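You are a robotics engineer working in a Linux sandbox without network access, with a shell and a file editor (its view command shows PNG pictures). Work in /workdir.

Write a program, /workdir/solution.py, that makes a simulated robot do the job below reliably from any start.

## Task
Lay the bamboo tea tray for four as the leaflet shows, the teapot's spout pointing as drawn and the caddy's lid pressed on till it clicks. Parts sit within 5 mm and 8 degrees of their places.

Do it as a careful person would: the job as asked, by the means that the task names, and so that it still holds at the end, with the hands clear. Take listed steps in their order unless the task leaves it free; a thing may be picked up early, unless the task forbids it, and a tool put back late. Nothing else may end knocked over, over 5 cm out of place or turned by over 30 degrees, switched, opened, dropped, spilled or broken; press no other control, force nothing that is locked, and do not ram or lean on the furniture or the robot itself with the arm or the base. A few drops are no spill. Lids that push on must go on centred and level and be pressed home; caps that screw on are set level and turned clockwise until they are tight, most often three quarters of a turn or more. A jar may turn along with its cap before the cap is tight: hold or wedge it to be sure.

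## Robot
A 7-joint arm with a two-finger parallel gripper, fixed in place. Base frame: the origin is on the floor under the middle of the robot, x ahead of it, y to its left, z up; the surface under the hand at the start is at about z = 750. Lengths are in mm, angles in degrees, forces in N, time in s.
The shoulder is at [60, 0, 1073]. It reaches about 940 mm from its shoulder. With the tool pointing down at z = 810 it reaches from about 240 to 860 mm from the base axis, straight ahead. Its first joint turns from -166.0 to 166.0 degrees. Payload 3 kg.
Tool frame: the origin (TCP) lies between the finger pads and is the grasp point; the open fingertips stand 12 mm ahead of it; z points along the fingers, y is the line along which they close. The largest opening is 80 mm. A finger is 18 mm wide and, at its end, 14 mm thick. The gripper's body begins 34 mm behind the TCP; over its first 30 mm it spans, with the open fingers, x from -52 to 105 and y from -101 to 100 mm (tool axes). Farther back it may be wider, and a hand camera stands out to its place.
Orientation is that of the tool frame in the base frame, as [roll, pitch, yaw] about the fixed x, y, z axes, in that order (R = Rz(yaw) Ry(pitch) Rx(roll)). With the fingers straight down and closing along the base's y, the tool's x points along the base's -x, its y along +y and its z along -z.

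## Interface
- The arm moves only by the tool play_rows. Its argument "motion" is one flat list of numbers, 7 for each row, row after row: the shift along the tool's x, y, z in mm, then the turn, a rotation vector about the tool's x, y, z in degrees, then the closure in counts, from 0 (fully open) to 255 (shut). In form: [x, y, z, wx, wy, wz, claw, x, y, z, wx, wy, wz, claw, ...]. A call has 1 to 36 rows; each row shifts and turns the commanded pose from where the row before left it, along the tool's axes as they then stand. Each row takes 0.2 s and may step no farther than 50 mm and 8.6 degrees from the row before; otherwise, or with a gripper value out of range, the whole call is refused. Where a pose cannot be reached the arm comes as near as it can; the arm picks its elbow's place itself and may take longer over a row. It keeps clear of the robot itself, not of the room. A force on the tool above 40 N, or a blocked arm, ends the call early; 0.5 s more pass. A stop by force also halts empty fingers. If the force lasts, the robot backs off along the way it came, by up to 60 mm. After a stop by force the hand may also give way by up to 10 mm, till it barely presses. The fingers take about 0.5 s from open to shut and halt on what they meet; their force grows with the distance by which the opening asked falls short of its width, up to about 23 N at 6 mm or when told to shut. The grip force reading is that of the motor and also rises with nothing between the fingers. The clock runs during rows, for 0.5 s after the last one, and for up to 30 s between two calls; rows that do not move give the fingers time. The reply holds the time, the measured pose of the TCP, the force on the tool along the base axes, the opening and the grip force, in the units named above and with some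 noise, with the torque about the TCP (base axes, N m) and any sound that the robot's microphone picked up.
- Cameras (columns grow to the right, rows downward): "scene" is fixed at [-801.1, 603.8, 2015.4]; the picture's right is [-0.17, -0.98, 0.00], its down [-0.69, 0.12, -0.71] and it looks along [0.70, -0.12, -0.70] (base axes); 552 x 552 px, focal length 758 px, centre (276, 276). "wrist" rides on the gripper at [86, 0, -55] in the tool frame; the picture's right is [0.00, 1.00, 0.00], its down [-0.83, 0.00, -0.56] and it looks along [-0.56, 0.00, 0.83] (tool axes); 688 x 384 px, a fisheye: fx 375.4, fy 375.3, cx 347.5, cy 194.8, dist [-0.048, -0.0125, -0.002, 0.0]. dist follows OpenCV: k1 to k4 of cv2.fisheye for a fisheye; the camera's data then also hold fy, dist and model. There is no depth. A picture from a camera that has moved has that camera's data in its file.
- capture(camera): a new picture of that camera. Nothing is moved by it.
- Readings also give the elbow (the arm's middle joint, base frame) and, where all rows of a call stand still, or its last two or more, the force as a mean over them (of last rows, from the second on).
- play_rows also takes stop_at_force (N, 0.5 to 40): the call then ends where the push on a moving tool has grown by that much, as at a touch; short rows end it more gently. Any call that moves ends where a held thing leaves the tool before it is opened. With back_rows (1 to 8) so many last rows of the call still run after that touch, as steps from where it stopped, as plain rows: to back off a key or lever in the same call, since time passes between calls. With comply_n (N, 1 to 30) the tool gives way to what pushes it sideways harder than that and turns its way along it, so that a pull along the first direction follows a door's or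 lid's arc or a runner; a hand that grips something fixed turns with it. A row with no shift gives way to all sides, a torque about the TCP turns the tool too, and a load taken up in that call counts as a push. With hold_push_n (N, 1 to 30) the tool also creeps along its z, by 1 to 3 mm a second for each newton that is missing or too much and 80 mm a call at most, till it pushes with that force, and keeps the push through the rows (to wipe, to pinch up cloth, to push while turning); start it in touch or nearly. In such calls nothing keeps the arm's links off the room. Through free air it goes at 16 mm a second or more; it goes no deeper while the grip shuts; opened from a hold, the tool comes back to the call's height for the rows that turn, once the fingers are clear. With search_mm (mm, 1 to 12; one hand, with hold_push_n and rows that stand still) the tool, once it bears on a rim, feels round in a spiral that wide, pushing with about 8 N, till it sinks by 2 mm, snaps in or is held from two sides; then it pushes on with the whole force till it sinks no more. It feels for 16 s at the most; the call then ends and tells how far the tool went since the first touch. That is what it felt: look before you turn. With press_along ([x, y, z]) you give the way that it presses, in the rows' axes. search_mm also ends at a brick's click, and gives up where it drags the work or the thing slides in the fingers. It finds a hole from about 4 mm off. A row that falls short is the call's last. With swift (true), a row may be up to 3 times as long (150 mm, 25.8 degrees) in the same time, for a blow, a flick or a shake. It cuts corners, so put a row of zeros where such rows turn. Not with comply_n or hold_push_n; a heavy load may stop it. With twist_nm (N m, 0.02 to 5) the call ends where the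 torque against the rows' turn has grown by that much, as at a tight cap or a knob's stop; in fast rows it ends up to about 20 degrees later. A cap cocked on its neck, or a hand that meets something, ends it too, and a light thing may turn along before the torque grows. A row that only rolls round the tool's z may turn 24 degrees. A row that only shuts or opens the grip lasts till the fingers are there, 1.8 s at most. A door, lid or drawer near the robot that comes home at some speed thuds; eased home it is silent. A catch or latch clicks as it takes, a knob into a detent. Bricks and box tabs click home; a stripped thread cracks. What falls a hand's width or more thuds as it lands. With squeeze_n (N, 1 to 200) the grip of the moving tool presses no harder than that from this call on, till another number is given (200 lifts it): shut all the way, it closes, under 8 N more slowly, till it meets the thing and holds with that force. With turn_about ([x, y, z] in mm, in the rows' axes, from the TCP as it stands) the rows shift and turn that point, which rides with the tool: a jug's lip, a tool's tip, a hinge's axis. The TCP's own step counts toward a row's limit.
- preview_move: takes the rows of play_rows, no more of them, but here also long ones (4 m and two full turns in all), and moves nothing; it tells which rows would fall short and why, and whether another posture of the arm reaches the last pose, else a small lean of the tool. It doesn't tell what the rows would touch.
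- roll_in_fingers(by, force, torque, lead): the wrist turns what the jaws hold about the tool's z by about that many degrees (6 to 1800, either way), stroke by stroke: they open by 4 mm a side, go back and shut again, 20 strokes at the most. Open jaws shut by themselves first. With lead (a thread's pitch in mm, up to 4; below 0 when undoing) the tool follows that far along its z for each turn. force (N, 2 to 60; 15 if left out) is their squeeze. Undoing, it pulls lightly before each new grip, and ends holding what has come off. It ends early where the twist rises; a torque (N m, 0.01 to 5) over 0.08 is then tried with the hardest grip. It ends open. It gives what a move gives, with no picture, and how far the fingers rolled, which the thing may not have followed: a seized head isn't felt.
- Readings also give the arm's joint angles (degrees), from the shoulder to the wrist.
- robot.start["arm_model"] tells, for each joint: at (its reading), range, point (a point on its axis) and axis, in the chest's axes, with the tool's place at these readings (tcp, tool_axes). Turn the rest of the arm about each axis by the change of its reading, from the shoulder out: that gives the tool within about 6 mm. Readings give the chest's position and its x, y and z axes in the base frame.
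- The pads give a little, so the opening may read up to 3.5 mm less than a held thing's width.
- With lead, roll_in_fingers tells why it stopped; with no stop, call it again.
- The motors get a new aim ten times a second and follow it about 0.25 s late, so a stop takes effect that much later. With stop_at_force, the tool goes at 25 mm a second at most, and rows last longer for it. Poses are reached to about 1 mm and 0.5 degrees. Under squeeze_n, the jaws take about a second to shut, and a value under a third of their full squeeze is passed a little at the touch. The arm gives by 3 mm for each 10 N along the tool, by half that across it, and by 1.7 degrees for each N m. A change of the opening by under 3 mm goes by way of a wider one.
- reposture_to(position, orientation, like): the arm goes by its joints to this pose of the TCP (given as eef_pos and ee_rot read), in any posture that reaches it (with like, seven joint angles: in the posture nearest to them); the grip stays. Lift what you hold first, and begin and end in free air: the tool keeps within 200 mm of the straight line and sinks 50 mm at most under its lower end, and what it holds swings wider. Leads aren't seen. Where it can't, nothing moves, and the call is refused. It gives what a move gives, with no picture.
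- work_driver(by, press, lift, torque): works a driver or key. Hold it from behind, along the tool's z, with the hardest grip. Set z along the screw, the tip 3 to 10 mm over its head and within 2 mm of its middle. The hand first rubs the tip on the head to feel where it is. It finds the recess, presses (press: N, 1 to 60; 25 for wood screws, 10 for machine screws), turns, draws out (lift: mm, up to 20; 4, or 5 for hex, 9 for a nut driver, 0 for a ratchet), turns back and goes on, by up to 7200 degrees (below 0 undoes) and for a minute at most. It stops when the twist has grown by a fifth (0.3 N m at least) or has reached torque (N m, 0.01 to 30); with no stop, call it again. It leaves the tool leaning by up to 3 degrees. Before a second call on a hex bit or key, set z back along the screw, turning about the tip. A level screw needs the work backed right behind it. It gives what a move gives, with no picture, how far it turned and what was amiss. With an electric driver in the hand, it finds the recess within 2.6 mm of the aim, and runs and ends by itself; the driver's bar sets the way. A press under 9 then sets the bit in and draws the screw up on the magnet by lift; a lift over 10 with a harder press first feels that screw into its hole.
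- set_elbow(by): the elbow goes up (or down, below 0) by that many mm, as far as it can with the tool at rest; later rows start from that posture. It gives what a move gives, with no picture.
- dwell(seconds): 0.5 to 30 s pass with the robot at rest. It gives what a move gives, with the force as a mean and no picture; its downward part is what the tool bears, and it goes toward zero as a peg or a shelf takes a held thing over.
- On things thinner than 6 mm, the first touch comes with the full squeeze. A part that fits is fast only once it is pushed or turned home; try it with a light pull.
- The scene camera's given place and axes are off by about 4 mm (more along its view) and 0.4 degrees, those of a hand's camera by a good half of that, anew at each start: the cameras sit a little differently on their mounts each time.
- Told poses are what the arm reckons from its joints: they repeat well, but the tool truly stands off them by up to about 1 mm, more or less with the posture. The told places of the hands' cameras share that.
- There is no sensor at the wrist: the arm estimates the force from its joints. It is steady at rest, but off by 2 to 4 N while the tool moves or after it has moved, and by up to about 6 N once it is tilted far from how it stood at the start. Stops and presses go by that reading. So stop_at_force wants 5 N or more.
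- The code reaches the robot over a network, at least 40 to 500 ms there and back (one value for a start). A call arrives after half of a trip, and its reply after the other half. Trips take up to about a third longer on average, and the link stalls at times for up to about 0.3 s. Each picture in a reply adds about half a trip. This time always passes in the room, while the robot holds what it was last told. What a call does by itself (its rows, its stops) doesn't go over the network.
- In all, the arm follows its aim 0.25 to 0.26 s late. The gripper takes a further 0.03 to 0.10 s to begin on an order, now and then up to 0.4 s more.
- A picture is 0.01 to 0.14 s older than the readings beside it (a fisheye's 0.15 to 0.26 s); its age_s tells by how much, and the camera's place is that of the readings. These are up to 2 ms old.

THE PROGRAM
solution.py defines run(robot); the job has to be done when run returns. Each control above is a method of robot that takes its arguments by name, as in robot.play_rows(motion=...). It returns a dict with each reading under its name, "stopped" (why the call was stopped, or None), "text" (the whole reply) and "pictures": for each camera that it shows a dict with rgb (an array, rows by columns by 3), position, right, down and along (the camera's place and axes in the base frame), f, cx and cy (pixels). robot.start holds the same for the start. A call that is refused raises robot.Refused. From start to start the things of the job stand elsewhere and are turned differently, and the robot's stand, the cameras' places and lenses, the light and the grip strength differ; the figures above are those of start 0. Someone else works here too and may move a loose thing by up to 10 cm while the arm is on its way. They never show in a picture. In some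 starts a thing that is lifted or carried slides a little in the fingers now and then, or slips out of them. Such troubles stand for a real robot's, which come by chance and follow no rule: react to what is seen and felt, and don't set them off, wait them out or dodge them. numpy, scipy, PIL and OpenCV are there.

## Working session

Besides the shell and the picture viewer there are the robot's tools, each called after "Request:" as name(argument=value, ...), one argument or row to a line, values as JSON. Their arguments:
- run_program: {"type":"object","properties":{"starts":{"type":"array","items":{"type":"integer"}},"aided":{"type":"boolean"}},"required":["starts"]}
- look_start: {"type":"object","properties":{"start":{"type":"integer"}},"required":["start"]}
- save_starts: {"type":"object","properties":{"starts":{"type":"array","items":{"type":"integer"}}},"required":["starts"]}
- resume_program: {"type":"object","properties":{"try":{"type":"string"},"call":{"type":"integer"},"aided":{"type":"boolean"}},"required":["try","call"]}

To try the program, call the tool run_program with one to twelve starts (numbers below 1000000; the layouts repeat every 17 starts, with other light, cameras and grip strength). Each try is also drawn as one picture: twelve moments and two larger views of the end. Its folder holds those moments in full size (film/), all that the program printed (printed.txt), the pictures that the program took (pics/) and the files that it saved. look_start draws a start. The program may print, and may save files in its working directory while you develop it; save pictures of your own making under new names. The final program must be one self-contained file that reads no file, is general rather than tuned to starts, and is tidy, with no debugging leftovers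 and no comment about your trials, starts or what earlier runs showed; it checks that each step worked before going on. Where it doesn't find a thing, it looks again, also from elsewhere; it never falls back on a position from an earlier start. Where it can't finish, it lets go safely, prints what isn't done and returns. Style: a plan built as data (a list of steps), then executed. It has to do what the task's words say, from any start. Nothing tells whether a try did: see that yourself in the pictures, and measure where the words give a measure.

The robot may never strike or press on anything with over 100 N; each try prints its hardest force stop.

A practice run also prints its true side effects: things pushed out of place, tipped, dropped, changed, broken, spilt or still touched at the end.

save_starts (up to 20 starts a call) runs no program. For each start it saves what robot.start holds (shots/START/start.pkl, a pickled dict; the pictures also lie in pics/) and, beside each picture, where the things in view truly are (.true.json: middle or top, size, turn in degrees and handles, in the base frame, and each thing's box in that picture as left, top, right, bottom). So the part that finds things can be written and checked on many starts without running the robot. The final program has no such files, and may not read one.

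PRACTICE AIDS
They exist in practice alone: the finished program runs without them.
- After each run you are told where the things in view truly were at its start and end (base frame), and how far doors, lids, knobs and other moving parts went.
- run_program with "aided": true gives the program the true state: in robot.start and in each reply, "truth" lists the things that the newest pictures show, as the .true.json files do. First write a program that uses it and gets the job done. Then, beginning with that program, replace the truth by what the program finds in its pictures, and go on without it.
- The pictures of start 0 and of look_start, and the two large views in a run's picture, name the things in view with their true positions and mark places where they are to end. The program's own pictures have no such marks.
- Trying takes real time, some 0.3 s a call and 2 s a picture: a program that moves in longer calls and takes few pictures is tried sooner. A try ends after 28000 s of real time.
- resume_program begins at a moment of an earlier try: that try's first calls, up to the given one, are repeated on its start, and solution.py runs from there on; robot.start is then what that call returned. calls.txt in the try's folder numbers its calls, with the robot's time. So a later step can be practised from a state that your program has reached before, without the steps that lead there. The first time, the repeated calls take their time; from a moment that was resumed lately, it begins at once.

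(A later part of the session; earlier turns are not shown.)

View /workdir/tmp/a.png

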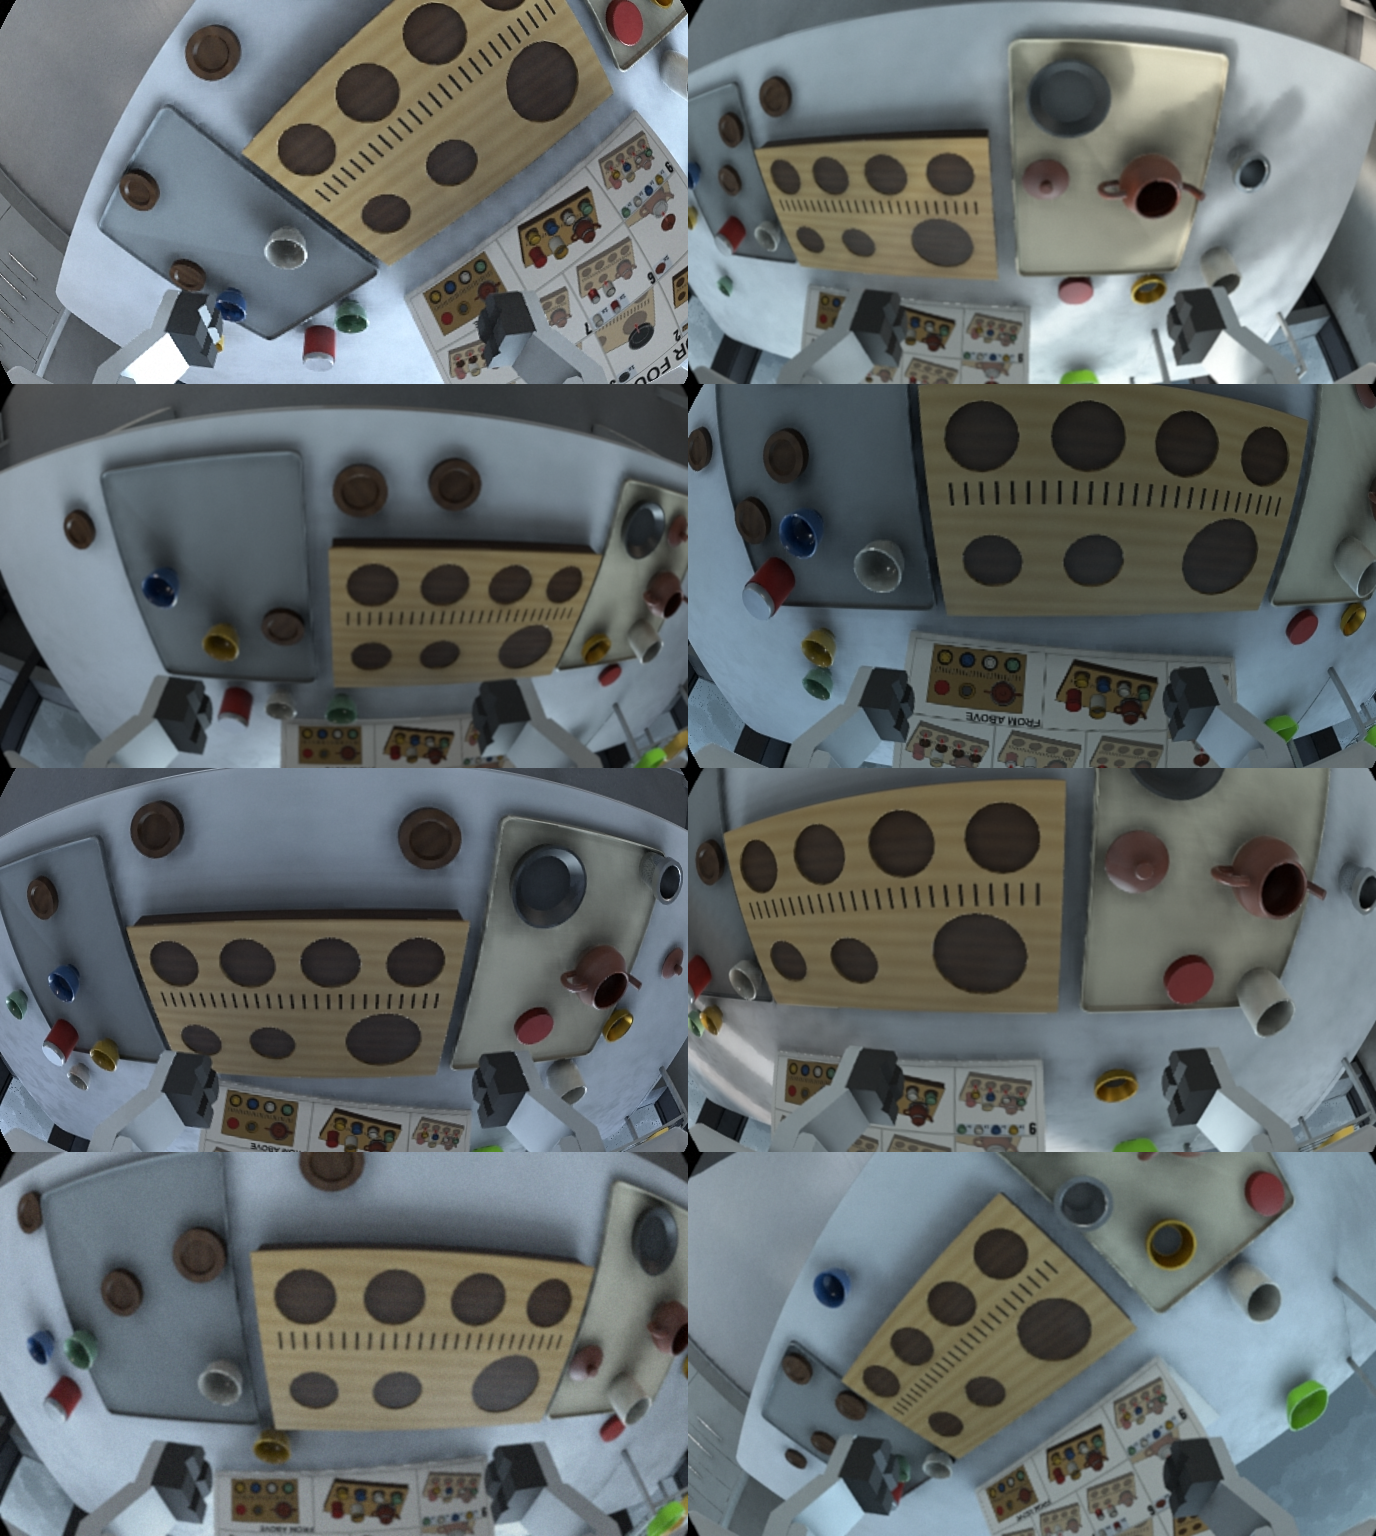

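```bash
cd /workdir; cat > tmp/l.py <<'E'
import json,pickle,numpy as np
i=0
s=pickle.load(open(f'shots/{i}/start.pkl','rb'))
p=s['pictures']['scene']
def ray(u,v): return p['along']+p['right']*(u-p['cx'])/p['f']+p['down']*(v-p['cy'])/p['f']
a=np.radians(-45);R=np.array([[np.cos(a),-np.sin(a),0],[np.sin(a),np.cos(a),0],[0,0,1]]);c=np.array([416,394,0])
B=[]
for uv in [(157,316),(259,219),(97,288)]:
    d=ray(*uv);X=p['position']+d*(750-p['position'][2])/d[2];B.append(R.T@(X-c));print(B[-1])
for uv,b in zip([(88,205),(206,112)],B):
    d=R.T@ray(*uv);o=R.T@(p['position']-c);print(o+d*(b[0]-o[0])/d[0])
E
python3 tmp/l.py
```

```text
[-217.43906895  171.37883819  750.        ]
[188.04038914 181.34830711 750.        ]
[-231.25587191  345.30550717  750.        ]
[-217.43906895  328.24998525  998.40075924]
[ 188.04038914  334.24436474 1013.03717841]
```

```bash
cd /workdir; mkdir -p dev; cat > dev/base0.py <<'E'
import numpy as np, pickle, cv2
from scipy.spatial.transform import Rotation as Rot

def rz(d): return Rot.from_euler('z', d, degrees=True).as_matrix()
def down(az, tilt=0.0):
    """Tool pointing down, camera looking towards azimuth az; tilt leans the fingers towards az."""
    return rz(az) @ Rot.from_euler('y', -tilt, degrees=True).as_matrix() @ np.diag([-1., 1., -1.])
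CAM = np.array([86., 0., -55.])

class Arm:
    def __init__(s, robot):
        s.r = robot; s.claw = 0; s.n = 0; s.take(robot.start); s.sync()
    def take(s, rep):
        s.last = rep
        s.p = np.array(rep['eef_pos'], float); s.R = Rot.from_euler('xyz', rep['ee_rot'], degrees=True).as_matrix()
        return rep
    def sync(s): s.cp, s.cR = s.p.copy(), s.R.copy()
    def rows(s, p0, R0, p1, R1, step=45., turn=8.):
        rv = Rot.from_matrix(R0.T @ R1).as_rotvec(degrees=True)
        n = max(1, int(np.ceil(max(np.linalg.norm(p1 - p0) / step, np.linalg.norm(rv) / turn))))
        out = []; R = R0; dR = Rot.from_rotvec(rv / n, degrees=True).as_matrix()
        for k in range(n):
            out.append([*(R.T @ (p1 - p0) / n), *(rv / n), s.claw]); R = R @ dR
        return out
    def play(s, rows, **kw):
        return s.take(s.r.play_rows(motion=[float(v) for r in rows for v in r], **kw))
    def go(s, p, R=None, step=45., still=0, **kw):
        p = np.array(p, float); R = s.cR if R is None else R
        while True:
            rows = s.rows(s.p, s.R, p, R, step) + [[0]*6 + [s.claw]] * still
            rep = s.play(rows[:36], **kw)
            if len(rows) <= 36 or rep['stopped']: break
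        s.cp, s.cR = p, R
        print('go', p.round(1), 'err', (s.p - p).round(1), Rot.from_matrix(s.R @ R.T).as_rotvec(degrees=True).round(1), 'F', rep['contact_force'], 'J', rep['joint angles'], 't', rep['clock'], rep['stopped'], list(rep.get('pictures', {})))
        return rep
    def shot(s, tag='', cam='wrist'):
        rep = s.r.capture(camera=cam)
        pickle.dump(dict(rep), open(f'shot{s.n:03d}_{tag}.pkl', 'wb')); s.n += 1
        return rep
E
cat > dev/g1.py <<'E'
def run(robot):
    a = Arm(robot)
    T = robot.start['truth']
    print(T)
    T = T['things'] if isinstance(T, dict) and 'things' in T else T
    c = np.array([416., 394, 0]); yaw = -45
    W = lambda x, y, z: c + rz(yaw) @ np.array([x, y, z], float)
    n = np.array([0, -.86, .51]); up = np.array([0, .51, .86]); b = np.array([-15, 176, 750.])
    R = down(yaw + 90, 22)
    rep = a.go(W(*(b + up * 190 + n * 340)) - R @ CAM, R, still=1)
    print(rep['text']); print(rep.keys())
    rep = a.shot('leaf'); print(rep['text']); print(rep.keys())
    for h, xs in ((235, (-120, 0, 120)), (150, (120, 0, -120)), (75, (-120, 0, 120))):
        for x in xs:
            a.go(W(*(b + [x, 0, 0] + up * h + n * 160)) - R @ CAM, R, still=1)
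            a.shot('leaf')
    a.go(W(0, 0, 1050), down(yaw + 90))
    for x, y, z, tilt in ((0, -40, 1100, -25), (-250, -60, 1100, -25), (-430, 0, 1100, -25), (250, -60, 1100, -25), (430, 0, 1100, -25)):
        cam = W(x, y, z); R = down(np.degrees(np.arctan2(cam[1], cam[0] - 60)), tilt)
        a.go(cam - R @ CAM, R, still=1); a.shot('top')
E
cat dev/base0.py dev/g1.py > solution.py
```

```text
(no output)
```

Request:
run_program(
  starts=[0],
  aided=true,
)

```text
start 0: the program ran to its end; ended at 33 s after 31 calls; force stops 0; side effects: none; picture: runs/002_start0/film.png
truly, at the start (base frame, mm): bamboo tea tray middle [416.0, 394.0, 766.0], turned -45.0 degrees; pot dish middle [149.0, 369.0, 758.0], turned 176.0 degrees; teapot middle [118.0, 621.0, 782.0], turned -48.0 degrees; infuser middle [23.0, 570.0, 777.0], turned -48.0 degrees; teapot lid middle [82.0, 465.0, 769.0], turned 33.0 degrees; tea pitcher middle [326.0, 727.0, 781.0], turned 149.0 degrees; tea strainer middle [221.0, 666.0, 764.0], turned -153.0 degrees; tea caddy middle [804.0, 256.0, 781.0], turned -58.0 degrees; coaster middle [272.0, 271.0, 756.0], turned 28.0 degrees; tea cup middle [730.0, 306.0, 767.0], turned -131.0 degrees; coaster middle [665.0, 71.0, 760.0], turned -130.0 degrees; tea cup middle [588.0, 229.0, 771.0], turned -45.0 degrees; coaster middle [360.0, 171.0, 756.0], turned -156.0 degrees; tea cup middle [706.0, 132.0, 771.0], turned -139.0 degrees; coaster middle [517.0, 42.0, 760.0], turned 81.0 degrees; tea cup middle [813.0, 68.0, 767.0], turned 46.0 degrees
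truly, at the end (base frame, mm): bamboo tea tray middle [416.0, 394.0, 766.0], turned -45.0 degrees; pot dish middle [149.0, 369.0, 758.0], turned 176.0 degrees; teapot middle [118.0, 621.0, 782.0], turned -48.0 degrees; infuser middle [23.0, 570.0, 777.0], turned -48.0 degrees; teapot lid middle [82.0, 465.0, 769.0], turned 33.0 degrees; tea pitcher middle [326.0, 727.0, 781.0], turned 149.0 degrees; tea strainer middle [221.0, 666.0, 764.0], turned -153.0 degrees; tea caddy middle [804.0, 256.0, 781.0], turned -58.0 degrees; coaster middle [272.0, 271.0, 756.0], turned 28.0 degrees; tea cup middle [730.0, 306.0, 767.0], turned -131.0 degrees; coaster middle [665.0, 71.0, 760.0], turned -130.0 degrees; tea cup middle [588.0, 229.0, 771.0], turned -45.0 degrees; coaster middle [360.0, 171.0, 756.0], turned -156.0 degrees; tea cup middle [706.0, 132.0, 771.0], turned -139.0 degrees; coaster middle [517.0, 42.0, 760.0], turned 81.0 degrees; tea cup middle [813.0, 68.0, 767.0], turned 46.0 degrees
on: [-0.1, -0.1, 1073.1]
chest axes: [[1.0, 0.0, 0.0], [0.0, 1.0, 0.0], [0.0, 0.0, 1.0]]
dict_keys(['stopped', 'text', 'clock', 'eef_pos', 'ee_rot', 'contact_force', 'wrist_torque', 'opening', 'grip_force', 'joint angles', 'elbow', "joints allow a turn about the tool's z of", 'chest position', 'chest axes', 'truth', 'pictures'])
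taken
dict_keys(['stopped', 'text', 'taken', 'truth', 'pictures'])
go [ 503.4  672.3 1014.9] err [-0.1 -0.  -0.2] [-0.1  0.1  0. ] F [-1.2, 1.3, -1.2] J [54.5, 39.7, 3.8, 75.4, -9.9, 43.8, 17.8] t 4.4 None []
go [ 588.2  587.5 1014.9] err [ 0.3 -0.7  0.3] [0.1 0.1 0. ] F [0.3, 1.8, -1.9] J [45.8, 36.0, 3.0, 81.7, -4.3, 40.4, 5.6] t 6.2 None []
go [ 673.1  502.6 1014.9] err [ 0.1 -0.4  0.6] [0.1 0.1 0. ] F [-0.5, 0.5, -2.0] J [35.6, 36.8, 4.5, 80.6, -0.4, 40.9, -6.1] t 7.8 None []
go [642.4 472.  941.8] err [-0.1  0.5 -0.7] [-0. -0. -0.] F [-1.2, 0.2, -3.5] J [34.6, 34.3, 4.9, 96.5, -0.3, 27.5, -6.7] t 9.2 None []
go [557.6 556.8 941.8] err [0.5 0.6 0.1] [-0. -0. -0.] F [0.2, 1.0, -2.6] J [46.3, 33.8, 2.1, 97.0, -5.0, 27.4, 6.8] t 10.8 None []
go [472.7 641.7 941.8] err [0.3 0.3 0.2] [-0.1 -0.1 -0.2] F [0.9, 0.0, -1.8] J [57.9, 36.6, -0.3, 92.0, -9.4, 30.3, 20.0] t 12.6 None []
go [445.7 614.6 877.3] err [-0.5 -0.8 -0.6] [ 0.  -0.1 -0.1] F [0.3, 1.7, -2.5] J [59.7, 36.9, -2.1, 102.5, -11.6, 19.5, 23.5] t 14.1 None []
go [530.5 529.8 877.3] err [ 0.8  0.8 -0.3] [-0.  -0.   0.1] F [-1.1, 0.2, -1.8] J [45.3, 34.7, 2.9, 106.9, -8.5, 16.6, 10.0] t 15.8 None []
go [615.4 444.9 877.3] err [ 0.4 -0.  -0. ] [-0.  -0.   0.1] F [-1.7, 0.3, -2.2] J [30.3, 35.3, 8.4, 106.3, -5.3, 17.0, -4.1] t 17.5 None []
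go [ 416.  394. 1050.] err [-0.2 -0.5 -0.3] [ 0.1 -0.3 -0. ] F [1.4, -0.1, -2.5] J [33.9, -1.8, 13.9, 124.0, 0.4, 57.5, 2.6] t 19.5 None []
go [ 424.2  406.5 1013.8] err [-0.7 -0.1  0.2] [0.  0.3 0.1] F [0.0, -0.6, -1.0] J [35.4, 18.6, 14.3, 100.2, -3.6, 87.0, 2.7] t 21.2 None []
go [ 210.5  581.3 1013.8] err [ 0.5  0.8 -0.1] [-0.2  0.1 -0.1] F [1.5, 0.4, -2.1] J [57.4, 30.5, 23.2, 84.0, -9.5, 93.1, 6.5] t 23.6 None []
go [ 116.   752.6 1013.8] err [ 36.9 -66.8   0.2] [-0.  -0.2 -4.1] F [1.8, -0.8, -3.4] J [77.2, 63.3, 18.7, 25.7, -15.1, 117.1, 4.0] t 25.8 None []
go [ 601.9  193.2 1013.8] err [-0.4 -0.4 -2.5] [0.1 0.2 0.1] F [1.1, -1.9, -2.2] J [26.3, 23.7, -8.0, 92.5, 2.8, 89.2, -2.2] t 30.5 None []
go [ 774.3   97.3 1013.8] err [-31.9  15.9  -0.7] [0.1 0.2 2. ] F [1.3, -2.1, -0.8] J [11.8, 62.9, -8.9, 25.7, 7.2, 116.9, -1.9] t 32.8 None []
```

```bash
cd /workdir; ls -R . | grep -v shots | tail -80 | head -5; ls
```

```text
000_wrist.json
000_wrist.png
000_wrist.true.json

pics
dev
pics
runs
shots
solution.py
start0
tmp
```

```bash
cd /workdir; ls -la runs/002_start0 runs/002_start0/pics | head -70; cut -c1-400 runs/002_start0/printed.txt | head -30; cat runs/002_start0/calls.txt | cut -c1-200| head -8; cat > dev/cam.py <<'E'
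import numpy as np, cv2, pickle, glob
def proj(p, X):
    d = np.asarray(X, float) - p['position']
    x, y, z = d @ p['right'], d @ p['down'], d @ p['along']
    r = np.hypot(x, y) + 1e-9; t = np.arctan2(r, z); k = p['dist']; t2 = t*t
    s = t * (1 + t2*(k[0] + t2*(k[1] + t2*(k[2] + t2*k[3])))) / r
    return np.stack([p['f']*x*s + p['cx'], p['fy']*y*s + p['cy']], -1)
def rz(d):
    a=np.radians(d);return np.array([[np.cos(a),-np.sin(a),0],[np.sin(a),np.cos(a),0],[0,0,1]])
E
cat > tmp/l.py <<'E'
import sys; sys.path.insert(0,'dev')
from cam import *
fs=sorted(glob.glob('runs/002_start0/shot*leaf.pkl'))
c=np.array([416.,394,0]);n = np.array([0, -.86, .51]); up = np.array([0, .51, .86]); b = np.array([-15, 176, 750.])
U,V=np.meshgrid(np.arange(-215,215,.27),np.arange(300,-10,-.27))
X=(b+U[...,None]*[1,0,0]+V[...,None]*up)@rz(-45).T+c
best=np.full(U.shape,1e9);out=np.zeros(U.shape+(3,),np.uint8)
for f in fs[1:]:
    p=pickle.load(open(f,'rb'))['pictures']['wrist']
    uv=proj(p,X).astype(np.float32)
    im=cv2.remap(p['rgb'],uv[...,0],uv[...,1],cv2.INTER_CUBIC)
    d=np.hypot(uv[...,0]-347,uv[...,1]-170);m=d<best;best[m]=d[m];out[m]=im[m]
cv2.imwrite('tmp/leaf.png',out[...,::-1])
E
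python3 tmp/l.py
```

```text
runs/002_start0:
total 12816
drwxr-xr-x 4 agent agent    4096 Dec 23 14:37 .
drwxr-xr-x 3 agent agent    4096 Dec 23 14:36 ..
-rw-r--r-- 1 agent agent     571 Jan  1  1970 calls.txt
drwxr-xr-x 2 agent agent    4096 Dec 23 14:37 film
-rw-r--r-- 1 agent agent 1108634 Jan  1  1970 film.png
drwxr-xr-x 2 agent agent    4096 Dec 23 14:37 pics
-rw-r--r-- 1 agent agent    5180 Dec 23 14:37 printed.txt
-rw-r--r-- 1 agent agent  795267 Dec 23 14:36 shot000_leaf.pkl
-rw-r--r-- 1 agent agent  795271 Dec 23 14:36 shot001_leaf.pkl
-rw-r--r-- 1 agent agent  795269 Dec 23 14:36 shot002_leaf.pkl
-rw-r--r-- 1 agent agent  795269 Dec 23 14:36 shot003_leaf.pkl
-rw-r--r-- 1 agent agent  795269 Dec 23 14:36 shot004_leaf.pkl
-rw-r--r-- 1 agent agent  795269 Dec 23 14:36 shot005_leaf.pkl
-rw-r--r-- 1 agent agent  795271 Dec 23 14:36 shot006_leaf.pkl
-rw-r--r-- 1 agent agent  795271 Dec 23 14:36 shot007_leaf.pkl
-rw-r--r-- 1 agent agent  795269 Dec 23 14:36 shot008_leaf.pkl
-rw-r--r-- 1 agent agent  795269 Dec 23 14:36 shot009_leaf.pkl
-rw-r--r-- 1 agent agent  795267 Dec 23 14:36 shot010_top.pkl
-rw-r--r-- 1 agent agent  795269 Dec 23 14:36 shot011_top.pkl
-rw-r--r-- 1 agent agent  795270 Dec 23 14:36 shot012_top.pkl
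-rw-r--r-- 1 agent agent  795269 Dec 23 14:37 shot013_top.pkl
-rw-r--r-- 1 agent agent  795267 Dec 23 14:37 shot014_top.pkl
-rw-r--r-- 1 agent agent    3135 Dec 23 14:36 solution.py

runs/002_start0/pics:
total 6768
drwxr-xr-x 2 agent agent   4096 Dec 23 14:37 .
drwxr-xr-x 4 agent agent   4096 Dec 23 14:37 ..
-rw-r--r-- 1 agent agent    197 Jan  1  1970 000_scene.json
-rw-r--r-- 1 agent agent 530173 Jan  1  1970 000_scene.png
-rw-r--r-- 1 agent agent    265 Jan  1  1970 000_wrist.json
-rw-r--r-- 1 agent agent 407961 Jan  1  1970 000_wrist.png
-rw-r--r-- 1 agent agent    268 Jan  1  1970 002_wrist.json
-rw-r--r-- 1 agent agent 411099 Jan  1  1970 002_wrist.png
-rw-r--r-- 1 agent agent    268 Jan  1  1970 004_wrist.json
-rw-r--r-- 1 agent agent 398457 Jan  1  1970 004_wrist.png
-rw-r--r-- 1 agent agent    267 Jan  1  1970 007_wrist.json
-rw-r--r-- 1 agent agent 401993 Jan  1  1970 007_wrist.png
-rw-r--r-- 1 agent agent    267 Jan  1  1970 009_wrist.json
-rw-r--r-- 1 agent agent 397291 Jan  1  1970 009_wrist.png
-rw-r--r-- 1 agent agent    268 Jan  1  1970 011_wrist.json
-rw-r--r-- 1 agent agent 400925 Jan  1  1970 011_wrist.png
-rw-r--r-- 1 agent agent    264 Jan  1  1970 013_wrist.json
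-rw-r--r-- 1 agent agent 404664 Jan  1  1970 013_wrist.png
-rw-r--r-- 1 agent agent    269 Jan  1  1970 016_wrist.json
-rw-r--r-- 1 agent agent 405681 Jan  1  1970 016_wrist.png
-rw-r--r-- 1 agent agent    268 Jan  1  1970 018_wrist.json
-rw-r--r-- 1 agent agent 387034 Jan  1  1970 018_wrist.png
-rw-r--r-- 1 agent agent    268 Jan  1  1970 020_wrist.json
-rw-r--r-- 1 agent agent 384160 Jan  1  1970 020_wrist.png
-rw-r--r-- 1 agent agent    267 Jan  1  1970 022_wrist.json
-rw-r--r-- 1 agent agent 376414 Jan  1  1970 022_wrist.png
-rw-r--r-- 1 agent agent    269 Jan  1  1970 026_wrist.json
-rw-r--r-- 1 agent agent 377248 Jan  1  1970 026_wrist.png
-rw-r--r-- 1 agent agent    270 Jan  1  1970 028_wrist.json
-rw-r--r-- 1 agent agent 394950 Jan  1  1970 028_wrist.png
-rw-r--r-- 1 agent agent    270 Jan  1  1970 031_wrist.json
-rw-r--r-- 1 agent agent 381012 Jan  1  1970 031_wrist.png
-rw-r--r-- 1 agent agent    268 Jan  1  1970 033_wrist.json
-rw-r--r-- 1 agent agent 385205 Jan  1  1970 033_wrist.png
-rw-r--r-- 1 agent agent    269 Jan  1  1970 036_wrist.json
-rw-r--r-- 1 agent agent 368809 Jan  1  1970 036_wrist.png
[{'name': 'bamboo tea tray', 'centre': [416.0, 394.0, 766.0], 'size': [340.0, 220.0, 32.0], 'yaw': -45.0, 'tilt': 0, 'foot_top_z': [750.0, 782.0]}, {'name': 'pot dish', 'centre': [149.0, 369.0, 758.0], 'size': [91.0, 91.0, 17.0], 'yaw': 176.0, 'tilt': 0, 'foot_top_z': [750.0, 767.0]}, {'name': 'teapot', 'centre': [118.0, 621.0, 782.0], 'size': [133.0, 78.0, 57.0], 'yaw': -48.0, 'tilt': 0, 'foot_to
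go [ 462.6  461.8 1068. ] err [-0.4  0.1  0.2] [0.  0.  0.1] F [-1.1, -0.4, -1.9] J [46.9, 2.1, 2.3, 123.8, -3.0, 32.2, 6.2] t 2.2 None []
clock: 2.2
eef_pos: [462.2, 461.9, 1068.2]
ee_rot: [180.0, 22.0, -134.9]
contact_force: [-1.1, -0.4, -1.9]
wrist_torque: [0.02, -0.06, -0.09]
opening: 79.9
grip_force: 0.1
joint angles: [46.9, 2.1, 2.3, 123.8, -3.0, 32.2, 6.2]
elbow: [122.1, 71.1, 1386.2]
joints allow a turn about the tool's z of: [110.0, -210.0]
chest position: [-0.1, -0.1, 1073.1]
chest axes: [[1.0, 0.0, 0.0], [0.0, 1.0, 0.0], [0.0, 0.0, 1.0]]
dict_keys(['stopped', 'text', 'clock', 'eef_pos', 'ee_rot', 'contact_force', 'wrist_torque', 'opening', 'grip_force', 'joint angles', 'elbow', "joints allow a turn about the tool's z of", 'chest position', 'chest axes', 'truth', 'pictures'])
taken
dict_keys(['stopped', 'text', 'taken', 'truth', 'pictures'])
go [ 503.4  672.3 1014.9] err [-0.1 -0.  -0.2] [-0.1  0.1  0. ] F [-1.2, 1.3, -1.2] J [54.5, 39.7, 3.8, 75.4, -9.9, 43.8, 17.8] t 4.4 None []
go [ 588.2  587.5 1014.9] err [ 0.3 -0.7  0.3] [0.1 0.1 0. ] F [0.3, 1.8, -1.9] J [45.8, 36.0, 3.0, 81.7, -4.3, 40.4, 5.6] t 6.2 None []
go [ 673.1  502.6 1014.9] err [ 0.1 -0.4  0.6] [0.1 0.1 0. ] F [-0.5, 0.5, -2.0] J [35.6, 36.8, 4.5, 80.6, -0.4, 40.9, -6.1] t 7.8 None []
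go [642.4 472.  941.8] err [-0.1  0.5 -0.7] [-0. -0. -0.] F [-1.2, 0.2, -3.5] J [34.6, 34.3, 4.9, 96.5, -0.3, 27.5, -6.7] t 9.2 None []
go [557.6 556.8 941.8] err [0.5 0.6 0.1] [-0. -0. -0.] F [0.2, 1.0, -2.6] J [46.3, 33.8, 2.1, 97.0, -5.0, 27.4, 6.8] t 10.8 None []
go [472.7 641.7 941.8] err [0.3 0.3 0.2] [-0.1 -0.1 -0.2] F [0.9, 0.0, -1.8] J [57.9, 36.6, -0.3, 92.0, -9.4, 30.3, 20.0] t 12.6 None []
go [445.7 614.6 877.3] err [-0.5 -0.8 -0.6] [ 0.  -0.1 -0.1] F [0.3, 1.7, -2.5] J [59.7, 36.9, -2.1, 102.5, -11.6, 19.5, 23.5] t 14.1 None []
go [530.5 529.8 877.3] err [ 0.8  0.8 -0.3] [-0.  -0.   0.1] F [-1.1, 0.2, -1.8] J [45.3, 34.7, 2.9, 106.9, -8.5, 16.6, 10.0] t 15.8 None []
go [615.4 444.9 877.3] err [ 0.4 -0.  -0. ] [-0.  -0.   0.1] F [-1.7, 0.3, -2.2] J [30.3, 35.3, 8.4, 106.3, -5.3, 17.0, -4.1] t 17.5 None []
go [ 416.  394. 1050.] err [-0.2 -0.5 -0.3] [ 0.1 -0.3 -0. ] F [1.4, -0.1, -2.5] J [33.9, -1.8, 13.9, 124.0, 0.4, 57.5, 2.6] t 19.5 None []
go [ 424.2  406.5 1013.8] err [-0.7 -0.1  0.2] [0.  0.3 0.1] F [0.0, -0.6, -1.0] J [35.4, 18.6, 14.3, 100.2, -3.6, 87.0, 2.7] t 21.2 None []
go [ 210.5  581.3 1013.8] err [ 0.5  0.8 -0.1] [-0.2  0.1 -0.1] F [1.5, 0.4, -2.1] J [57.4, 30.5, 23.2, 84.0, -9.5, 93.1, 6.5] t 23.6 None []
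go [ 116.   752.6 1013.8] err [ 36.9 -66.8   0.2] [-0.  -0.2 -4.1] F [1.8, -0.8, -3.4] J [77.2, 63.3, 18.7, 25.7, -15.1, 117.1, 4.0] t 25.8 None []
1 2.2 s play_rows
2 2.3 s capture
3 4.4 s play_rows
4 4.5 s capture
5 6.2 s play_rows
6 6.3 s capture
7 7.8 s play_rows
8 7.9 s capture
```

View /workdir/tmp/leaf.png

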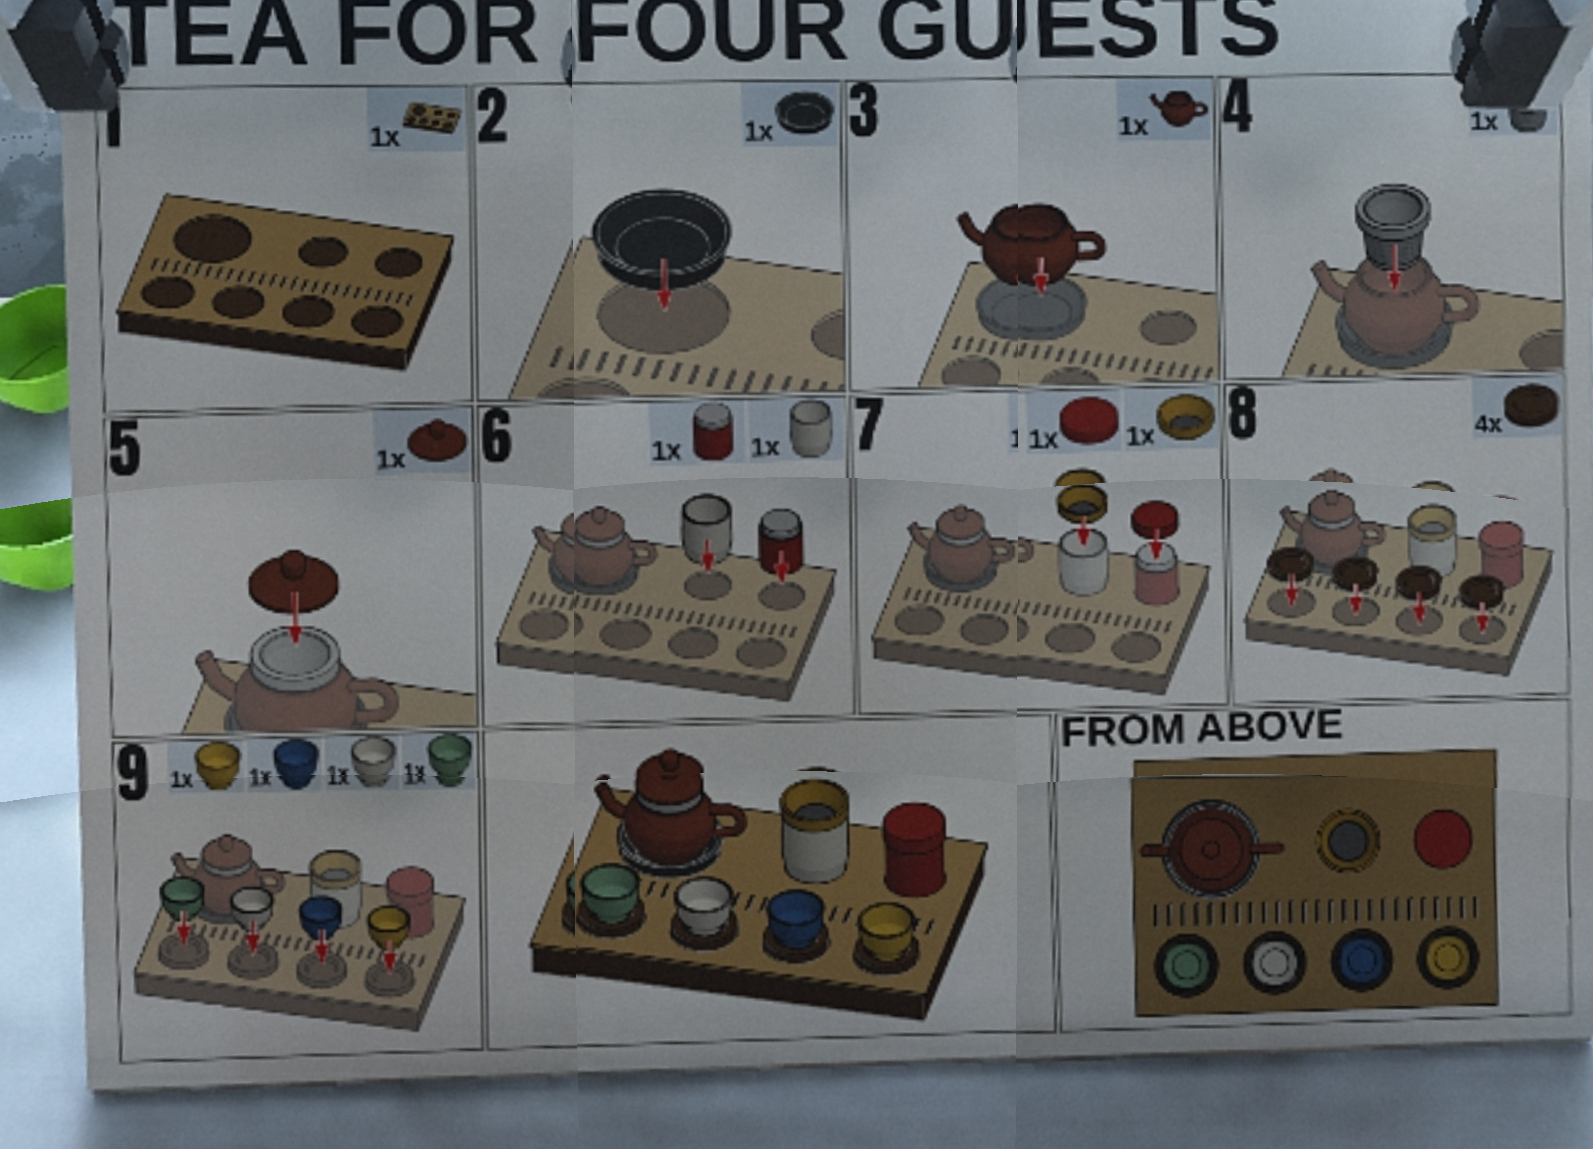

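View /workdir/runs/002_start0/film.png

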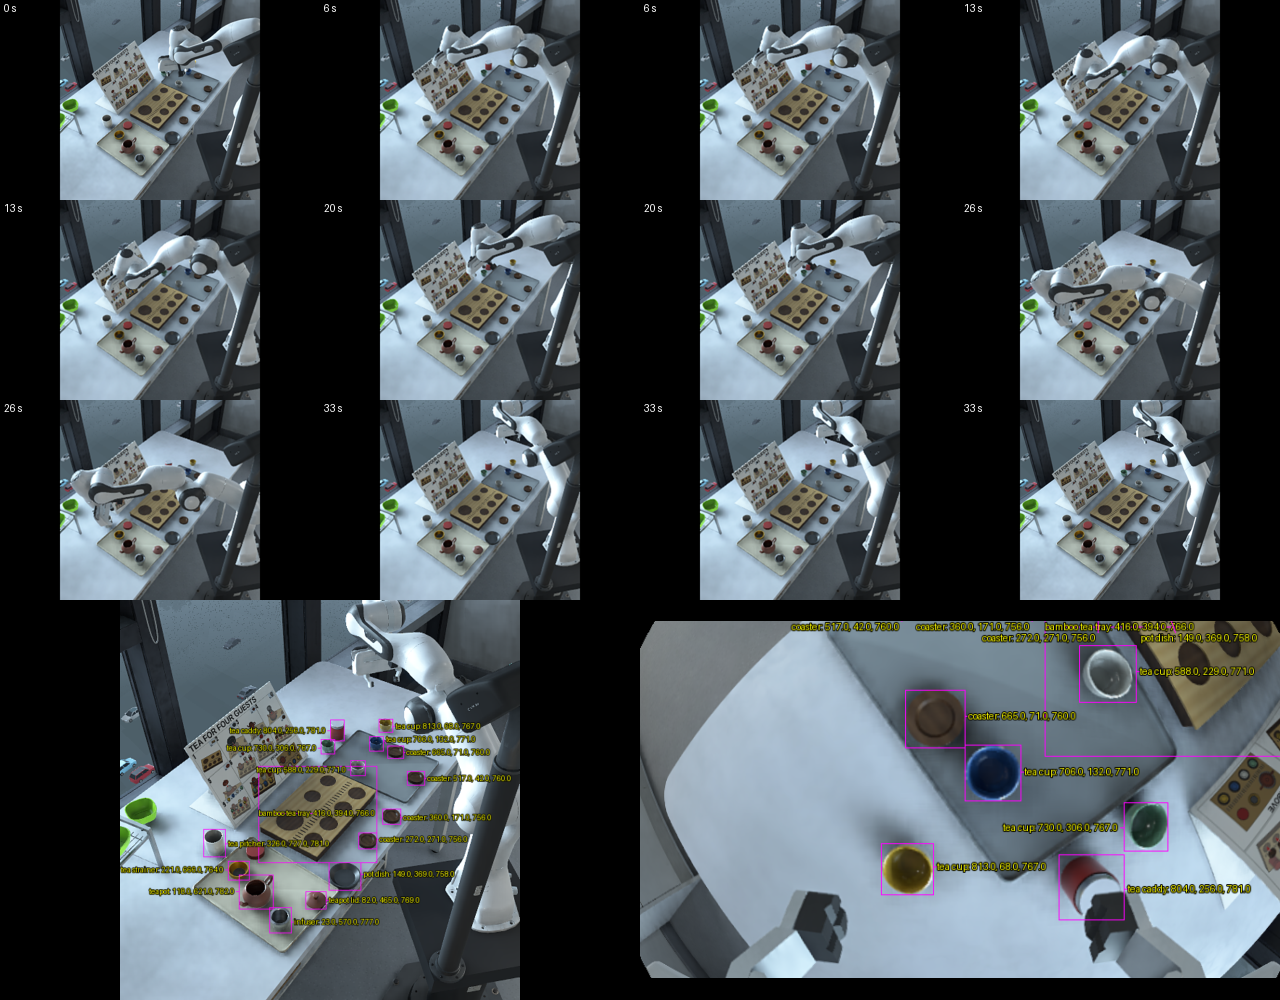

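```bash
cd /workdir; cat > dev/g2.py <<'E'
def run(robot):
    a = Arm(robot)
    T = robot.start['truth']
    c = np.array([416., 394, 0]); yaw = -45
    W = lambda x, y, z: c + rz(yaw) @ np.array([x, y, z], float)
    def view(X, az, tilt, dist, tag, up=8):
        R = down(az, tilt)
        ang = np.radians(34 - up)
        d = R @ np.array([-np.sin(ang), 0, np.cos(ang)])
        p = np.array(X) - d * dist - R @ CAM
        if np.linalg.norm(p[:2] - a.p[:2]) > 60 and min(p[2], a.p[2]) < 860:
            a.go([*a.p[:2], max(a.p[2], 880)]); a.go([*p[:2], max(p[2], 880)], R)
        a.go(p, R, still=2); a.shot(tag)
    view(W(0, 0, 782), 45, -20, 300, 'tray')
    view(W(0, 0, 782), 45 + 80, -10, 280, 'tray')
    view(W(0, 0, 782), 45 - 80, -10, 280, 'tray')
    view(W(-80, 0, 782), 45, 0, 190, 'tray')
    view(W(80, 0, 782), 45, 0, 190, 'tray')
    things = [(t['name'].replace(' ', ''), t['centre']) for t in T]
    things = [things[i] for i in (1, 4, 3, 2, 6, 5)] + [('caddylid', list(W(-250, 62, 762)))] + [things[i] for i in (12, 11, 13, 9, 7)]
    for name, X in things:
        az = np.degrees(np.arctan2(X[1], X[0] - 60))
        far = np.hypot(X[1], X[0] - 60) > 700
        view(X, az, 0 if far else -22, 190, name)
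        view(X, az + 50, 0, 175, name)
        if np.hypot(X[1], X[0] - 60) > 430: view(X, az, 28, 175, name, 0)
        else: view(X, az - 70, 25, 175, name, 0)
    a.go([*a.p[:2], 900])
    a.go(W(0, -60, 900), down(45))
    for cl in (0, 64, 128, 192, 255):
        a.claw = cl; rep = a.play([[0] * 6 + [cl]] * 3); print(cl, rep['opening'], rep['grip_force']); a.shot('fing')
E
cat dev/base0.py dev/g2.py > solution.py; sed -i "s/pickle.dump(dict(rep),/pickle.dump(dict(rep, p=s.p, R=s.R),/" solution.py dev/base0.py
```

```text
(no output)
```

Request:
run_program(
  starts=[0],
  aided=true,
)

```text
start 0: the program ran to its end; ended at 151 s after 114 calls; force stops 0; side effects: none; picture: runs/003_start0/film.png
truly, at the start (base frame, mm): bamboo tea tray middle [416.0, 394.0, 766.0], turned -45.0 degrees; pot dish middle [149.0, 369.0, 758.0], turned 176.0 degrees; teapot middle [118.0, 621.0, 782.0], turned -48.0 degrees; infuser middle [23.0, 570.0, 777.0], turned -48.0 degrees; teapot lid middle [82.0, 465.0, 769.0], turned 33.0 degrees; tea pitcher middle [326.0, 727.0, 781.0], turned 149.0 degrees; tea strainer middle [221.0, 666.0, 764.0], turned -153.0 degrees; tea caddy middle [804.0, 256.0, 781.0], turned -58.0 degrees; coaster middle [272.0, 271.0, 756.0], turned 28.0 degrees; tea cup middle [730.0, 306.0, 767.0], turned -131.0 degrees; coaster middle [665.0, 71.0, 760.0], turned -130.0 degrees; tea cup middle [588.0, 229.0, 771.0], turned -45.0 degrees; coaster middle [360.0, 171.0, 756.0], turned -156.0 degrees; tea cup middle [706.0, 132.0, 771.0], turned -139.0 degrees; coaster middle [517.0, 42.0, 760.0], turned 81.0 degrees; tea cup middle [813.0, 68.0, 767.0], turned 46.0 degrees
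truly, at the end (base frame, mm): bamboo tea tray middle [416.0, 394.0, 766.0], turned -45.0 degrees; pot dish middle [149.0, 369.0, 758.0], turned 176.0 degrees; teapot middle [118.0, 621.0, 782.0], turned -48.0 degrees; infuser middle [23.0, 570.0, 777.0], turned -48.0 degrees; teapot lid middle [82.0, 465.0, 769.0], turned 33.0 degrees; tea pitcher middle [326.0, 727.0, 781.0], turned 149.0 degrees; tea strainer middle [221.0, 666.0, 764.0], turned -153.0 degrees; tea caddy middle [804.0, 256.0, 781.0], turned -58.0 degrees; coaster middle [272.0, 271.0, 756.0], turned 28.0 degrees; tea cup middle [730.0, 306.0, 767.0], turned -131.0 degrees; coaster middle [665.0, 71.0, 760.0], turned -130.0 degrees; tea cup middle [588.0, 229.0, 771.0], turned -45.0 degrees; coaster middle [360.0, 171.0, 756.0], turned -156.0 degrees; tea cup middle [706.0, 132.0, 771.0], turned -139.0 degrees; coaster middle [517.0, 42.0, 760.0], turned 81.0 degrees; tea cup middle [813.0, 68.0, 767.0], turned 46.0 degrees
1] F [-1.1, 1.4, -4.0] J [-102.1, -21.3, 136.2, 137.2, 91.6, 6.9, -73.6] t 108.7 None []
go [751.  141.2 880. ] err [-0.5  0.5  0.3] [ 0.  -0.1 -0.2] F [1.6, -1.2, 0.6] J [-146.1, -68.5, 130.7, 50.5, 41.2, 97.7, -14.0] t 111.7 None []
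go [751.  141.2 877.3] err [ 0.3 -1.9  0.1] [ 0.1 -0.1  0.2] F [1.9, -0.8, -0.6] J [-146.2, -68.7, 130.7, 50.4, 41.1, 97.5, -14.7] t 113.7 None []
go [710.4 140.2 873.3] err [-0.5 -0.1 -0.4] [-0.4  0.2  0.1] F [0.2, -1.2, -1.0] J [-127.0, -46.8, 131.5, 97.9, 41.3, 55.2, -73.1] t 116.3 None []
go [654.3 121.4 845. ] err [0.2 0.5 0.3] [ 0.4 -0.1 -0.2] F [-1.4, 1.7, -2.6] J [-122.3, -36.9, 140.3, 121.4, 89.7, 14.3, -67.7] t 119.2 None []
go [654.5 121.9 880. ] err [-0.3 -0.1 -1.1] [-0.1  0.1 -0.1] F [-2.1, 0.5, -3.7] J [-118.0, -33.1, 135.3, 124.1, 80.1, 15.0, -59.5] t 120.2 None []
go [732.5 307.1 882.8] err [0.1 0.7 1.5] [-0.5 -0.2  0.1] F [-1.7, -0.5, -1.8] J [-122.8, -58.9, 130.5, 74.6, 44.7, 66.3, -20.2] t 121.8 None []
go [732.5 307.1 882.8] err [ 0.2 -0.  -0.2] [0.5 0.2 0.1] F [-0.4, -0.8, -2.4] J [-123.2, -58.7, 131.0, 74.7, 45.3, 66.3, -20.8] t 123.0 None []
go [732.5 314.9 869.3] err [-0.2  0.5 -0.7] [ 0.1 -0.   0.1] F [-0.8, -1.5, -2.8] J [-126.9, -57.1, 138.3, 74.1, 38.9, 63.0, -67.4] t 125.7 None []
go [682.  284.1 841. ] err [-0.1  0.   0.4] [-0.2  0.1 -0. ] F [-1.2, 1.1, -3.3] J [-116.9, -45.2, 143.5, 107.6, 74.3, 17.5, -52.2] t 128.5 None []
go [681.9 284.1 880. ] err [ 0.1 -0.3 -0.8] [ 0.2  0.2 -0. ] F [-1.1, 1.7, -2.6] J [-113.4, -41.5, 138.8, 109.8, 69.8, 20.2, -48.3] t 129.5 None []
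go [806.6 256.9 896.8] err [-0.9  0.2  1. ] [-0.2 -0.2 -0.1] F [-0.1, -1.5, -1.7] J [-138.9, -68.1, 131.8, 50.5, 45.2, 76.0, -14.1] t 131.9 None []
go [806.6 256.9 896.8] err [ 0.4 -0.9  0.1] [-0.2 -0.2 -0.1] F [-1.4, -0.7, -2.1] J [-139.3, -68.4, 131.8, 49.9, 45.3, 76.1, -14.0] t 133.9 None []
go [807.3 264.7 883.3] err [-0.1  0.1  0.6] [0.2 0.2 0. ] F [0.4, -1.7, -2.6] J [-141.4, -69.2, 136.1, 47.2, 42.3, 75.5, -62.2] t 136.6 None []
go [754.1 238.8 855. ] err [ 0.5 -0.1 -0.2] [-0.1 -0.   0.1] F [-3.0, 2.5, -3.1] J [-120.4, -53.7, 135.5, 97.0, 73.5, 26.5, -45.7] t 139.4 None []
go [754.6 238.7 900. ] err [-1.2  0.1 -1.3] [ 0.  -0.1  0.1] F [-0.8, -0.1, -2.9] J [-117.1, -50.0, 131.0, 99.1, 69.6, 29.5, -42.7] t 140.6 None []
go [373.6 351.6 900. ] err [ 0.8 -0.6  0.4] [-0.  -0.6 -0.2] F [0.1, -0.4, -2.3] J [-49.9, -24.1, 100.9, 141.0, 37.7, 40.2, -23.2] t 143.1 None []
0 79.9 0.1
64 60.1 0.0
128 40.0 0.0
192 20.2 0.0
255 0.0 18.0
```

```bash
cd /workdir; ls runs
```

```text
002_start0
003_start0
```

```bash
cd /workdir; ls runs/003_start0/*.pkl | xargs -n1 basename | tr '\n' ' '; grep -o "J \[[^]]*\]" runs/003_start0/printed.txt | awk 'NR%4==0' | tr '\n' ' '; cat >> dev/cam.py <<'E'
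def load(f):
    r=pickle.load(open(f,'rb'));p=dict(r['pictures']['wrist']);p['p']=r.get('p');p['R']=r.get('R');p['truth']=r.get('truth');return p
def crop(p,X,half=50,n=330):
    """virtual pinhole view centred on X, upright"""
    X=np.array(X,float);d=X-p['position'];d/=np.linalg.norm(d)
    r=-p['right']-d*(-p['right']@d);r/=np.linalg.norm(r);dn=np.cross(d,r)
    g=np.linspace(-half,half,n);U,V=np.meshgrid(g,g)
    uv=proj(p,X+U[...,None]*r+V[...,None]*dn).astype(np.float32)
    im=cv2.remap(p['rgb'],uv[...,0],uv[...,1],cv2.INTER_CUBIC)
    D=np.linalg.norm(X-p['position'])
    def to(Y):
        e=np.asarray(Y)-p['position'];s=D/(e@d)
        return np.stack([(e@r*s+half),(e@dn*s+half)],-1)*(n-1)/(2*half)
    return np.ascontiguousarray(im[...,::-1]),to
def gam(im,g=.7): return (255*(im/255.)**g).astype(np.uint8)
E
cat > tmp/l.py <<'E'
import sys; sys.path.insert(0,'dev')
from cam import *
fs=sorted(glob.glob('runs/003_start0/shot*.pkl'))[5:41]
ims=[]
for k,f in enumerate(fs):
    p=load(f);ang=np.radians(34 if k%3==2 else 26)
    X=p['position']+p['R']@[-np.sin(ang),0,np.cos(ang)]*(190 if k%3==0 else 175)
    ims.append(gam(crop(p,X,75 if 'teapot.' in f else 55 if 'dish' in f else 48,270)[0]))
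for j in range(2):
    cv2.imwrite(f'tmp/o{j}.png',np.hstack([np.vstack(ims[k:k+3]) for k in range(j*18,j*18+18,3)]))
E
python3 tmp/l.py
```

```text
shot000_tray.pkl shot001_tray.pkl shot002_tray.pkl shot003_tray.pkl shot004_tray.pkl shot005_potdish.pkl shot006_potdish.pkl shot007_potdish.pkl shot008_teapotlid.pkl shot009_teapotlid.pkl shot010_teapotlid.pkl shot011_infuser.pkl shot012_infuser.pkl shot013_infuser.pkl shot014_teapot.pkl shot015_teapot.pkl shot016_teapot.pkl shot017_teastrainer.pkl shot018_teastrainer.pkl shot019_teastrainer.pkl shot020_teapitcher.pkl shot021_teapitcher.pkl shot022_teapitcher.pkl shot023_caddylid.pkl shot024_caddylid.pkl shot025_caddylid.pkl shot026_coaster.pkl shot027_coaster.pkl shot028_coaster.pkl shot029_teacup.pkl shot030_teacup.pkl shot031_teacup.pkl shot032_teacup.pkl shot033_teacup.pkl shot034_teacup.pkl shot035_teacup.pkl shot036_teacup.pkl shot037_teacup.pkl shot038_teacaddy.pkl shot039_teacaddy.pkl shot040_teacaddy.pkl shot041_fing.pkl shot042_fing.pkl shot043_fing.pkl shot044_fing.pkl shot045_fing.pkl J [48.6, 14.1, 7.7, 128.6, -3.0, 37.6, 13.4] J [-1.5, -24.0, 100.2, 163.6, -4.6, 13.0, 97.3] J [7.1, 42.4, 77.8, 138.4, -60.1, 49.5, -8.2] J [50.3, 56.8, 59.7, 87.5, -42.4, 86.3, 24.4] J [51.4, 63.3, 56.5, 68.2, -43.0, 93.7, 20.0] J [15.4, 41.3, 63.4, 129.9, -93.6, 25.9, 65.0] J [21.9, 48.4, 51.4, 116.6, -93.7, 24.7, 63.7] J [43.6, 71.0, 56.7, 54.7, -54.3, 76.5, -31.5] J [13.1, 45.0, 51.5, 121.8, -97.0, 22.7, 68.2] J [-73.5, 40.0, 90.7, 159.1, -66.3, 44.6, -4.0] J [-126.5, -45.6, 141.5, 88.0, 25.1, 78.5, -15.0] J [-146.1, -68.5, 130.7, 50.5, 41.2, 97.7, -14.0] J [-118.0, -33.1, 135.3, 124.1, 80.1, 15.0, -59.5] J [-116.9, -45.2, 143.5, 107.6, 74.3, 17.5, -52.2] J [-141.4, -69.2, 136.1, 47.2, 42.3, 75.5, -62.2] 
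```

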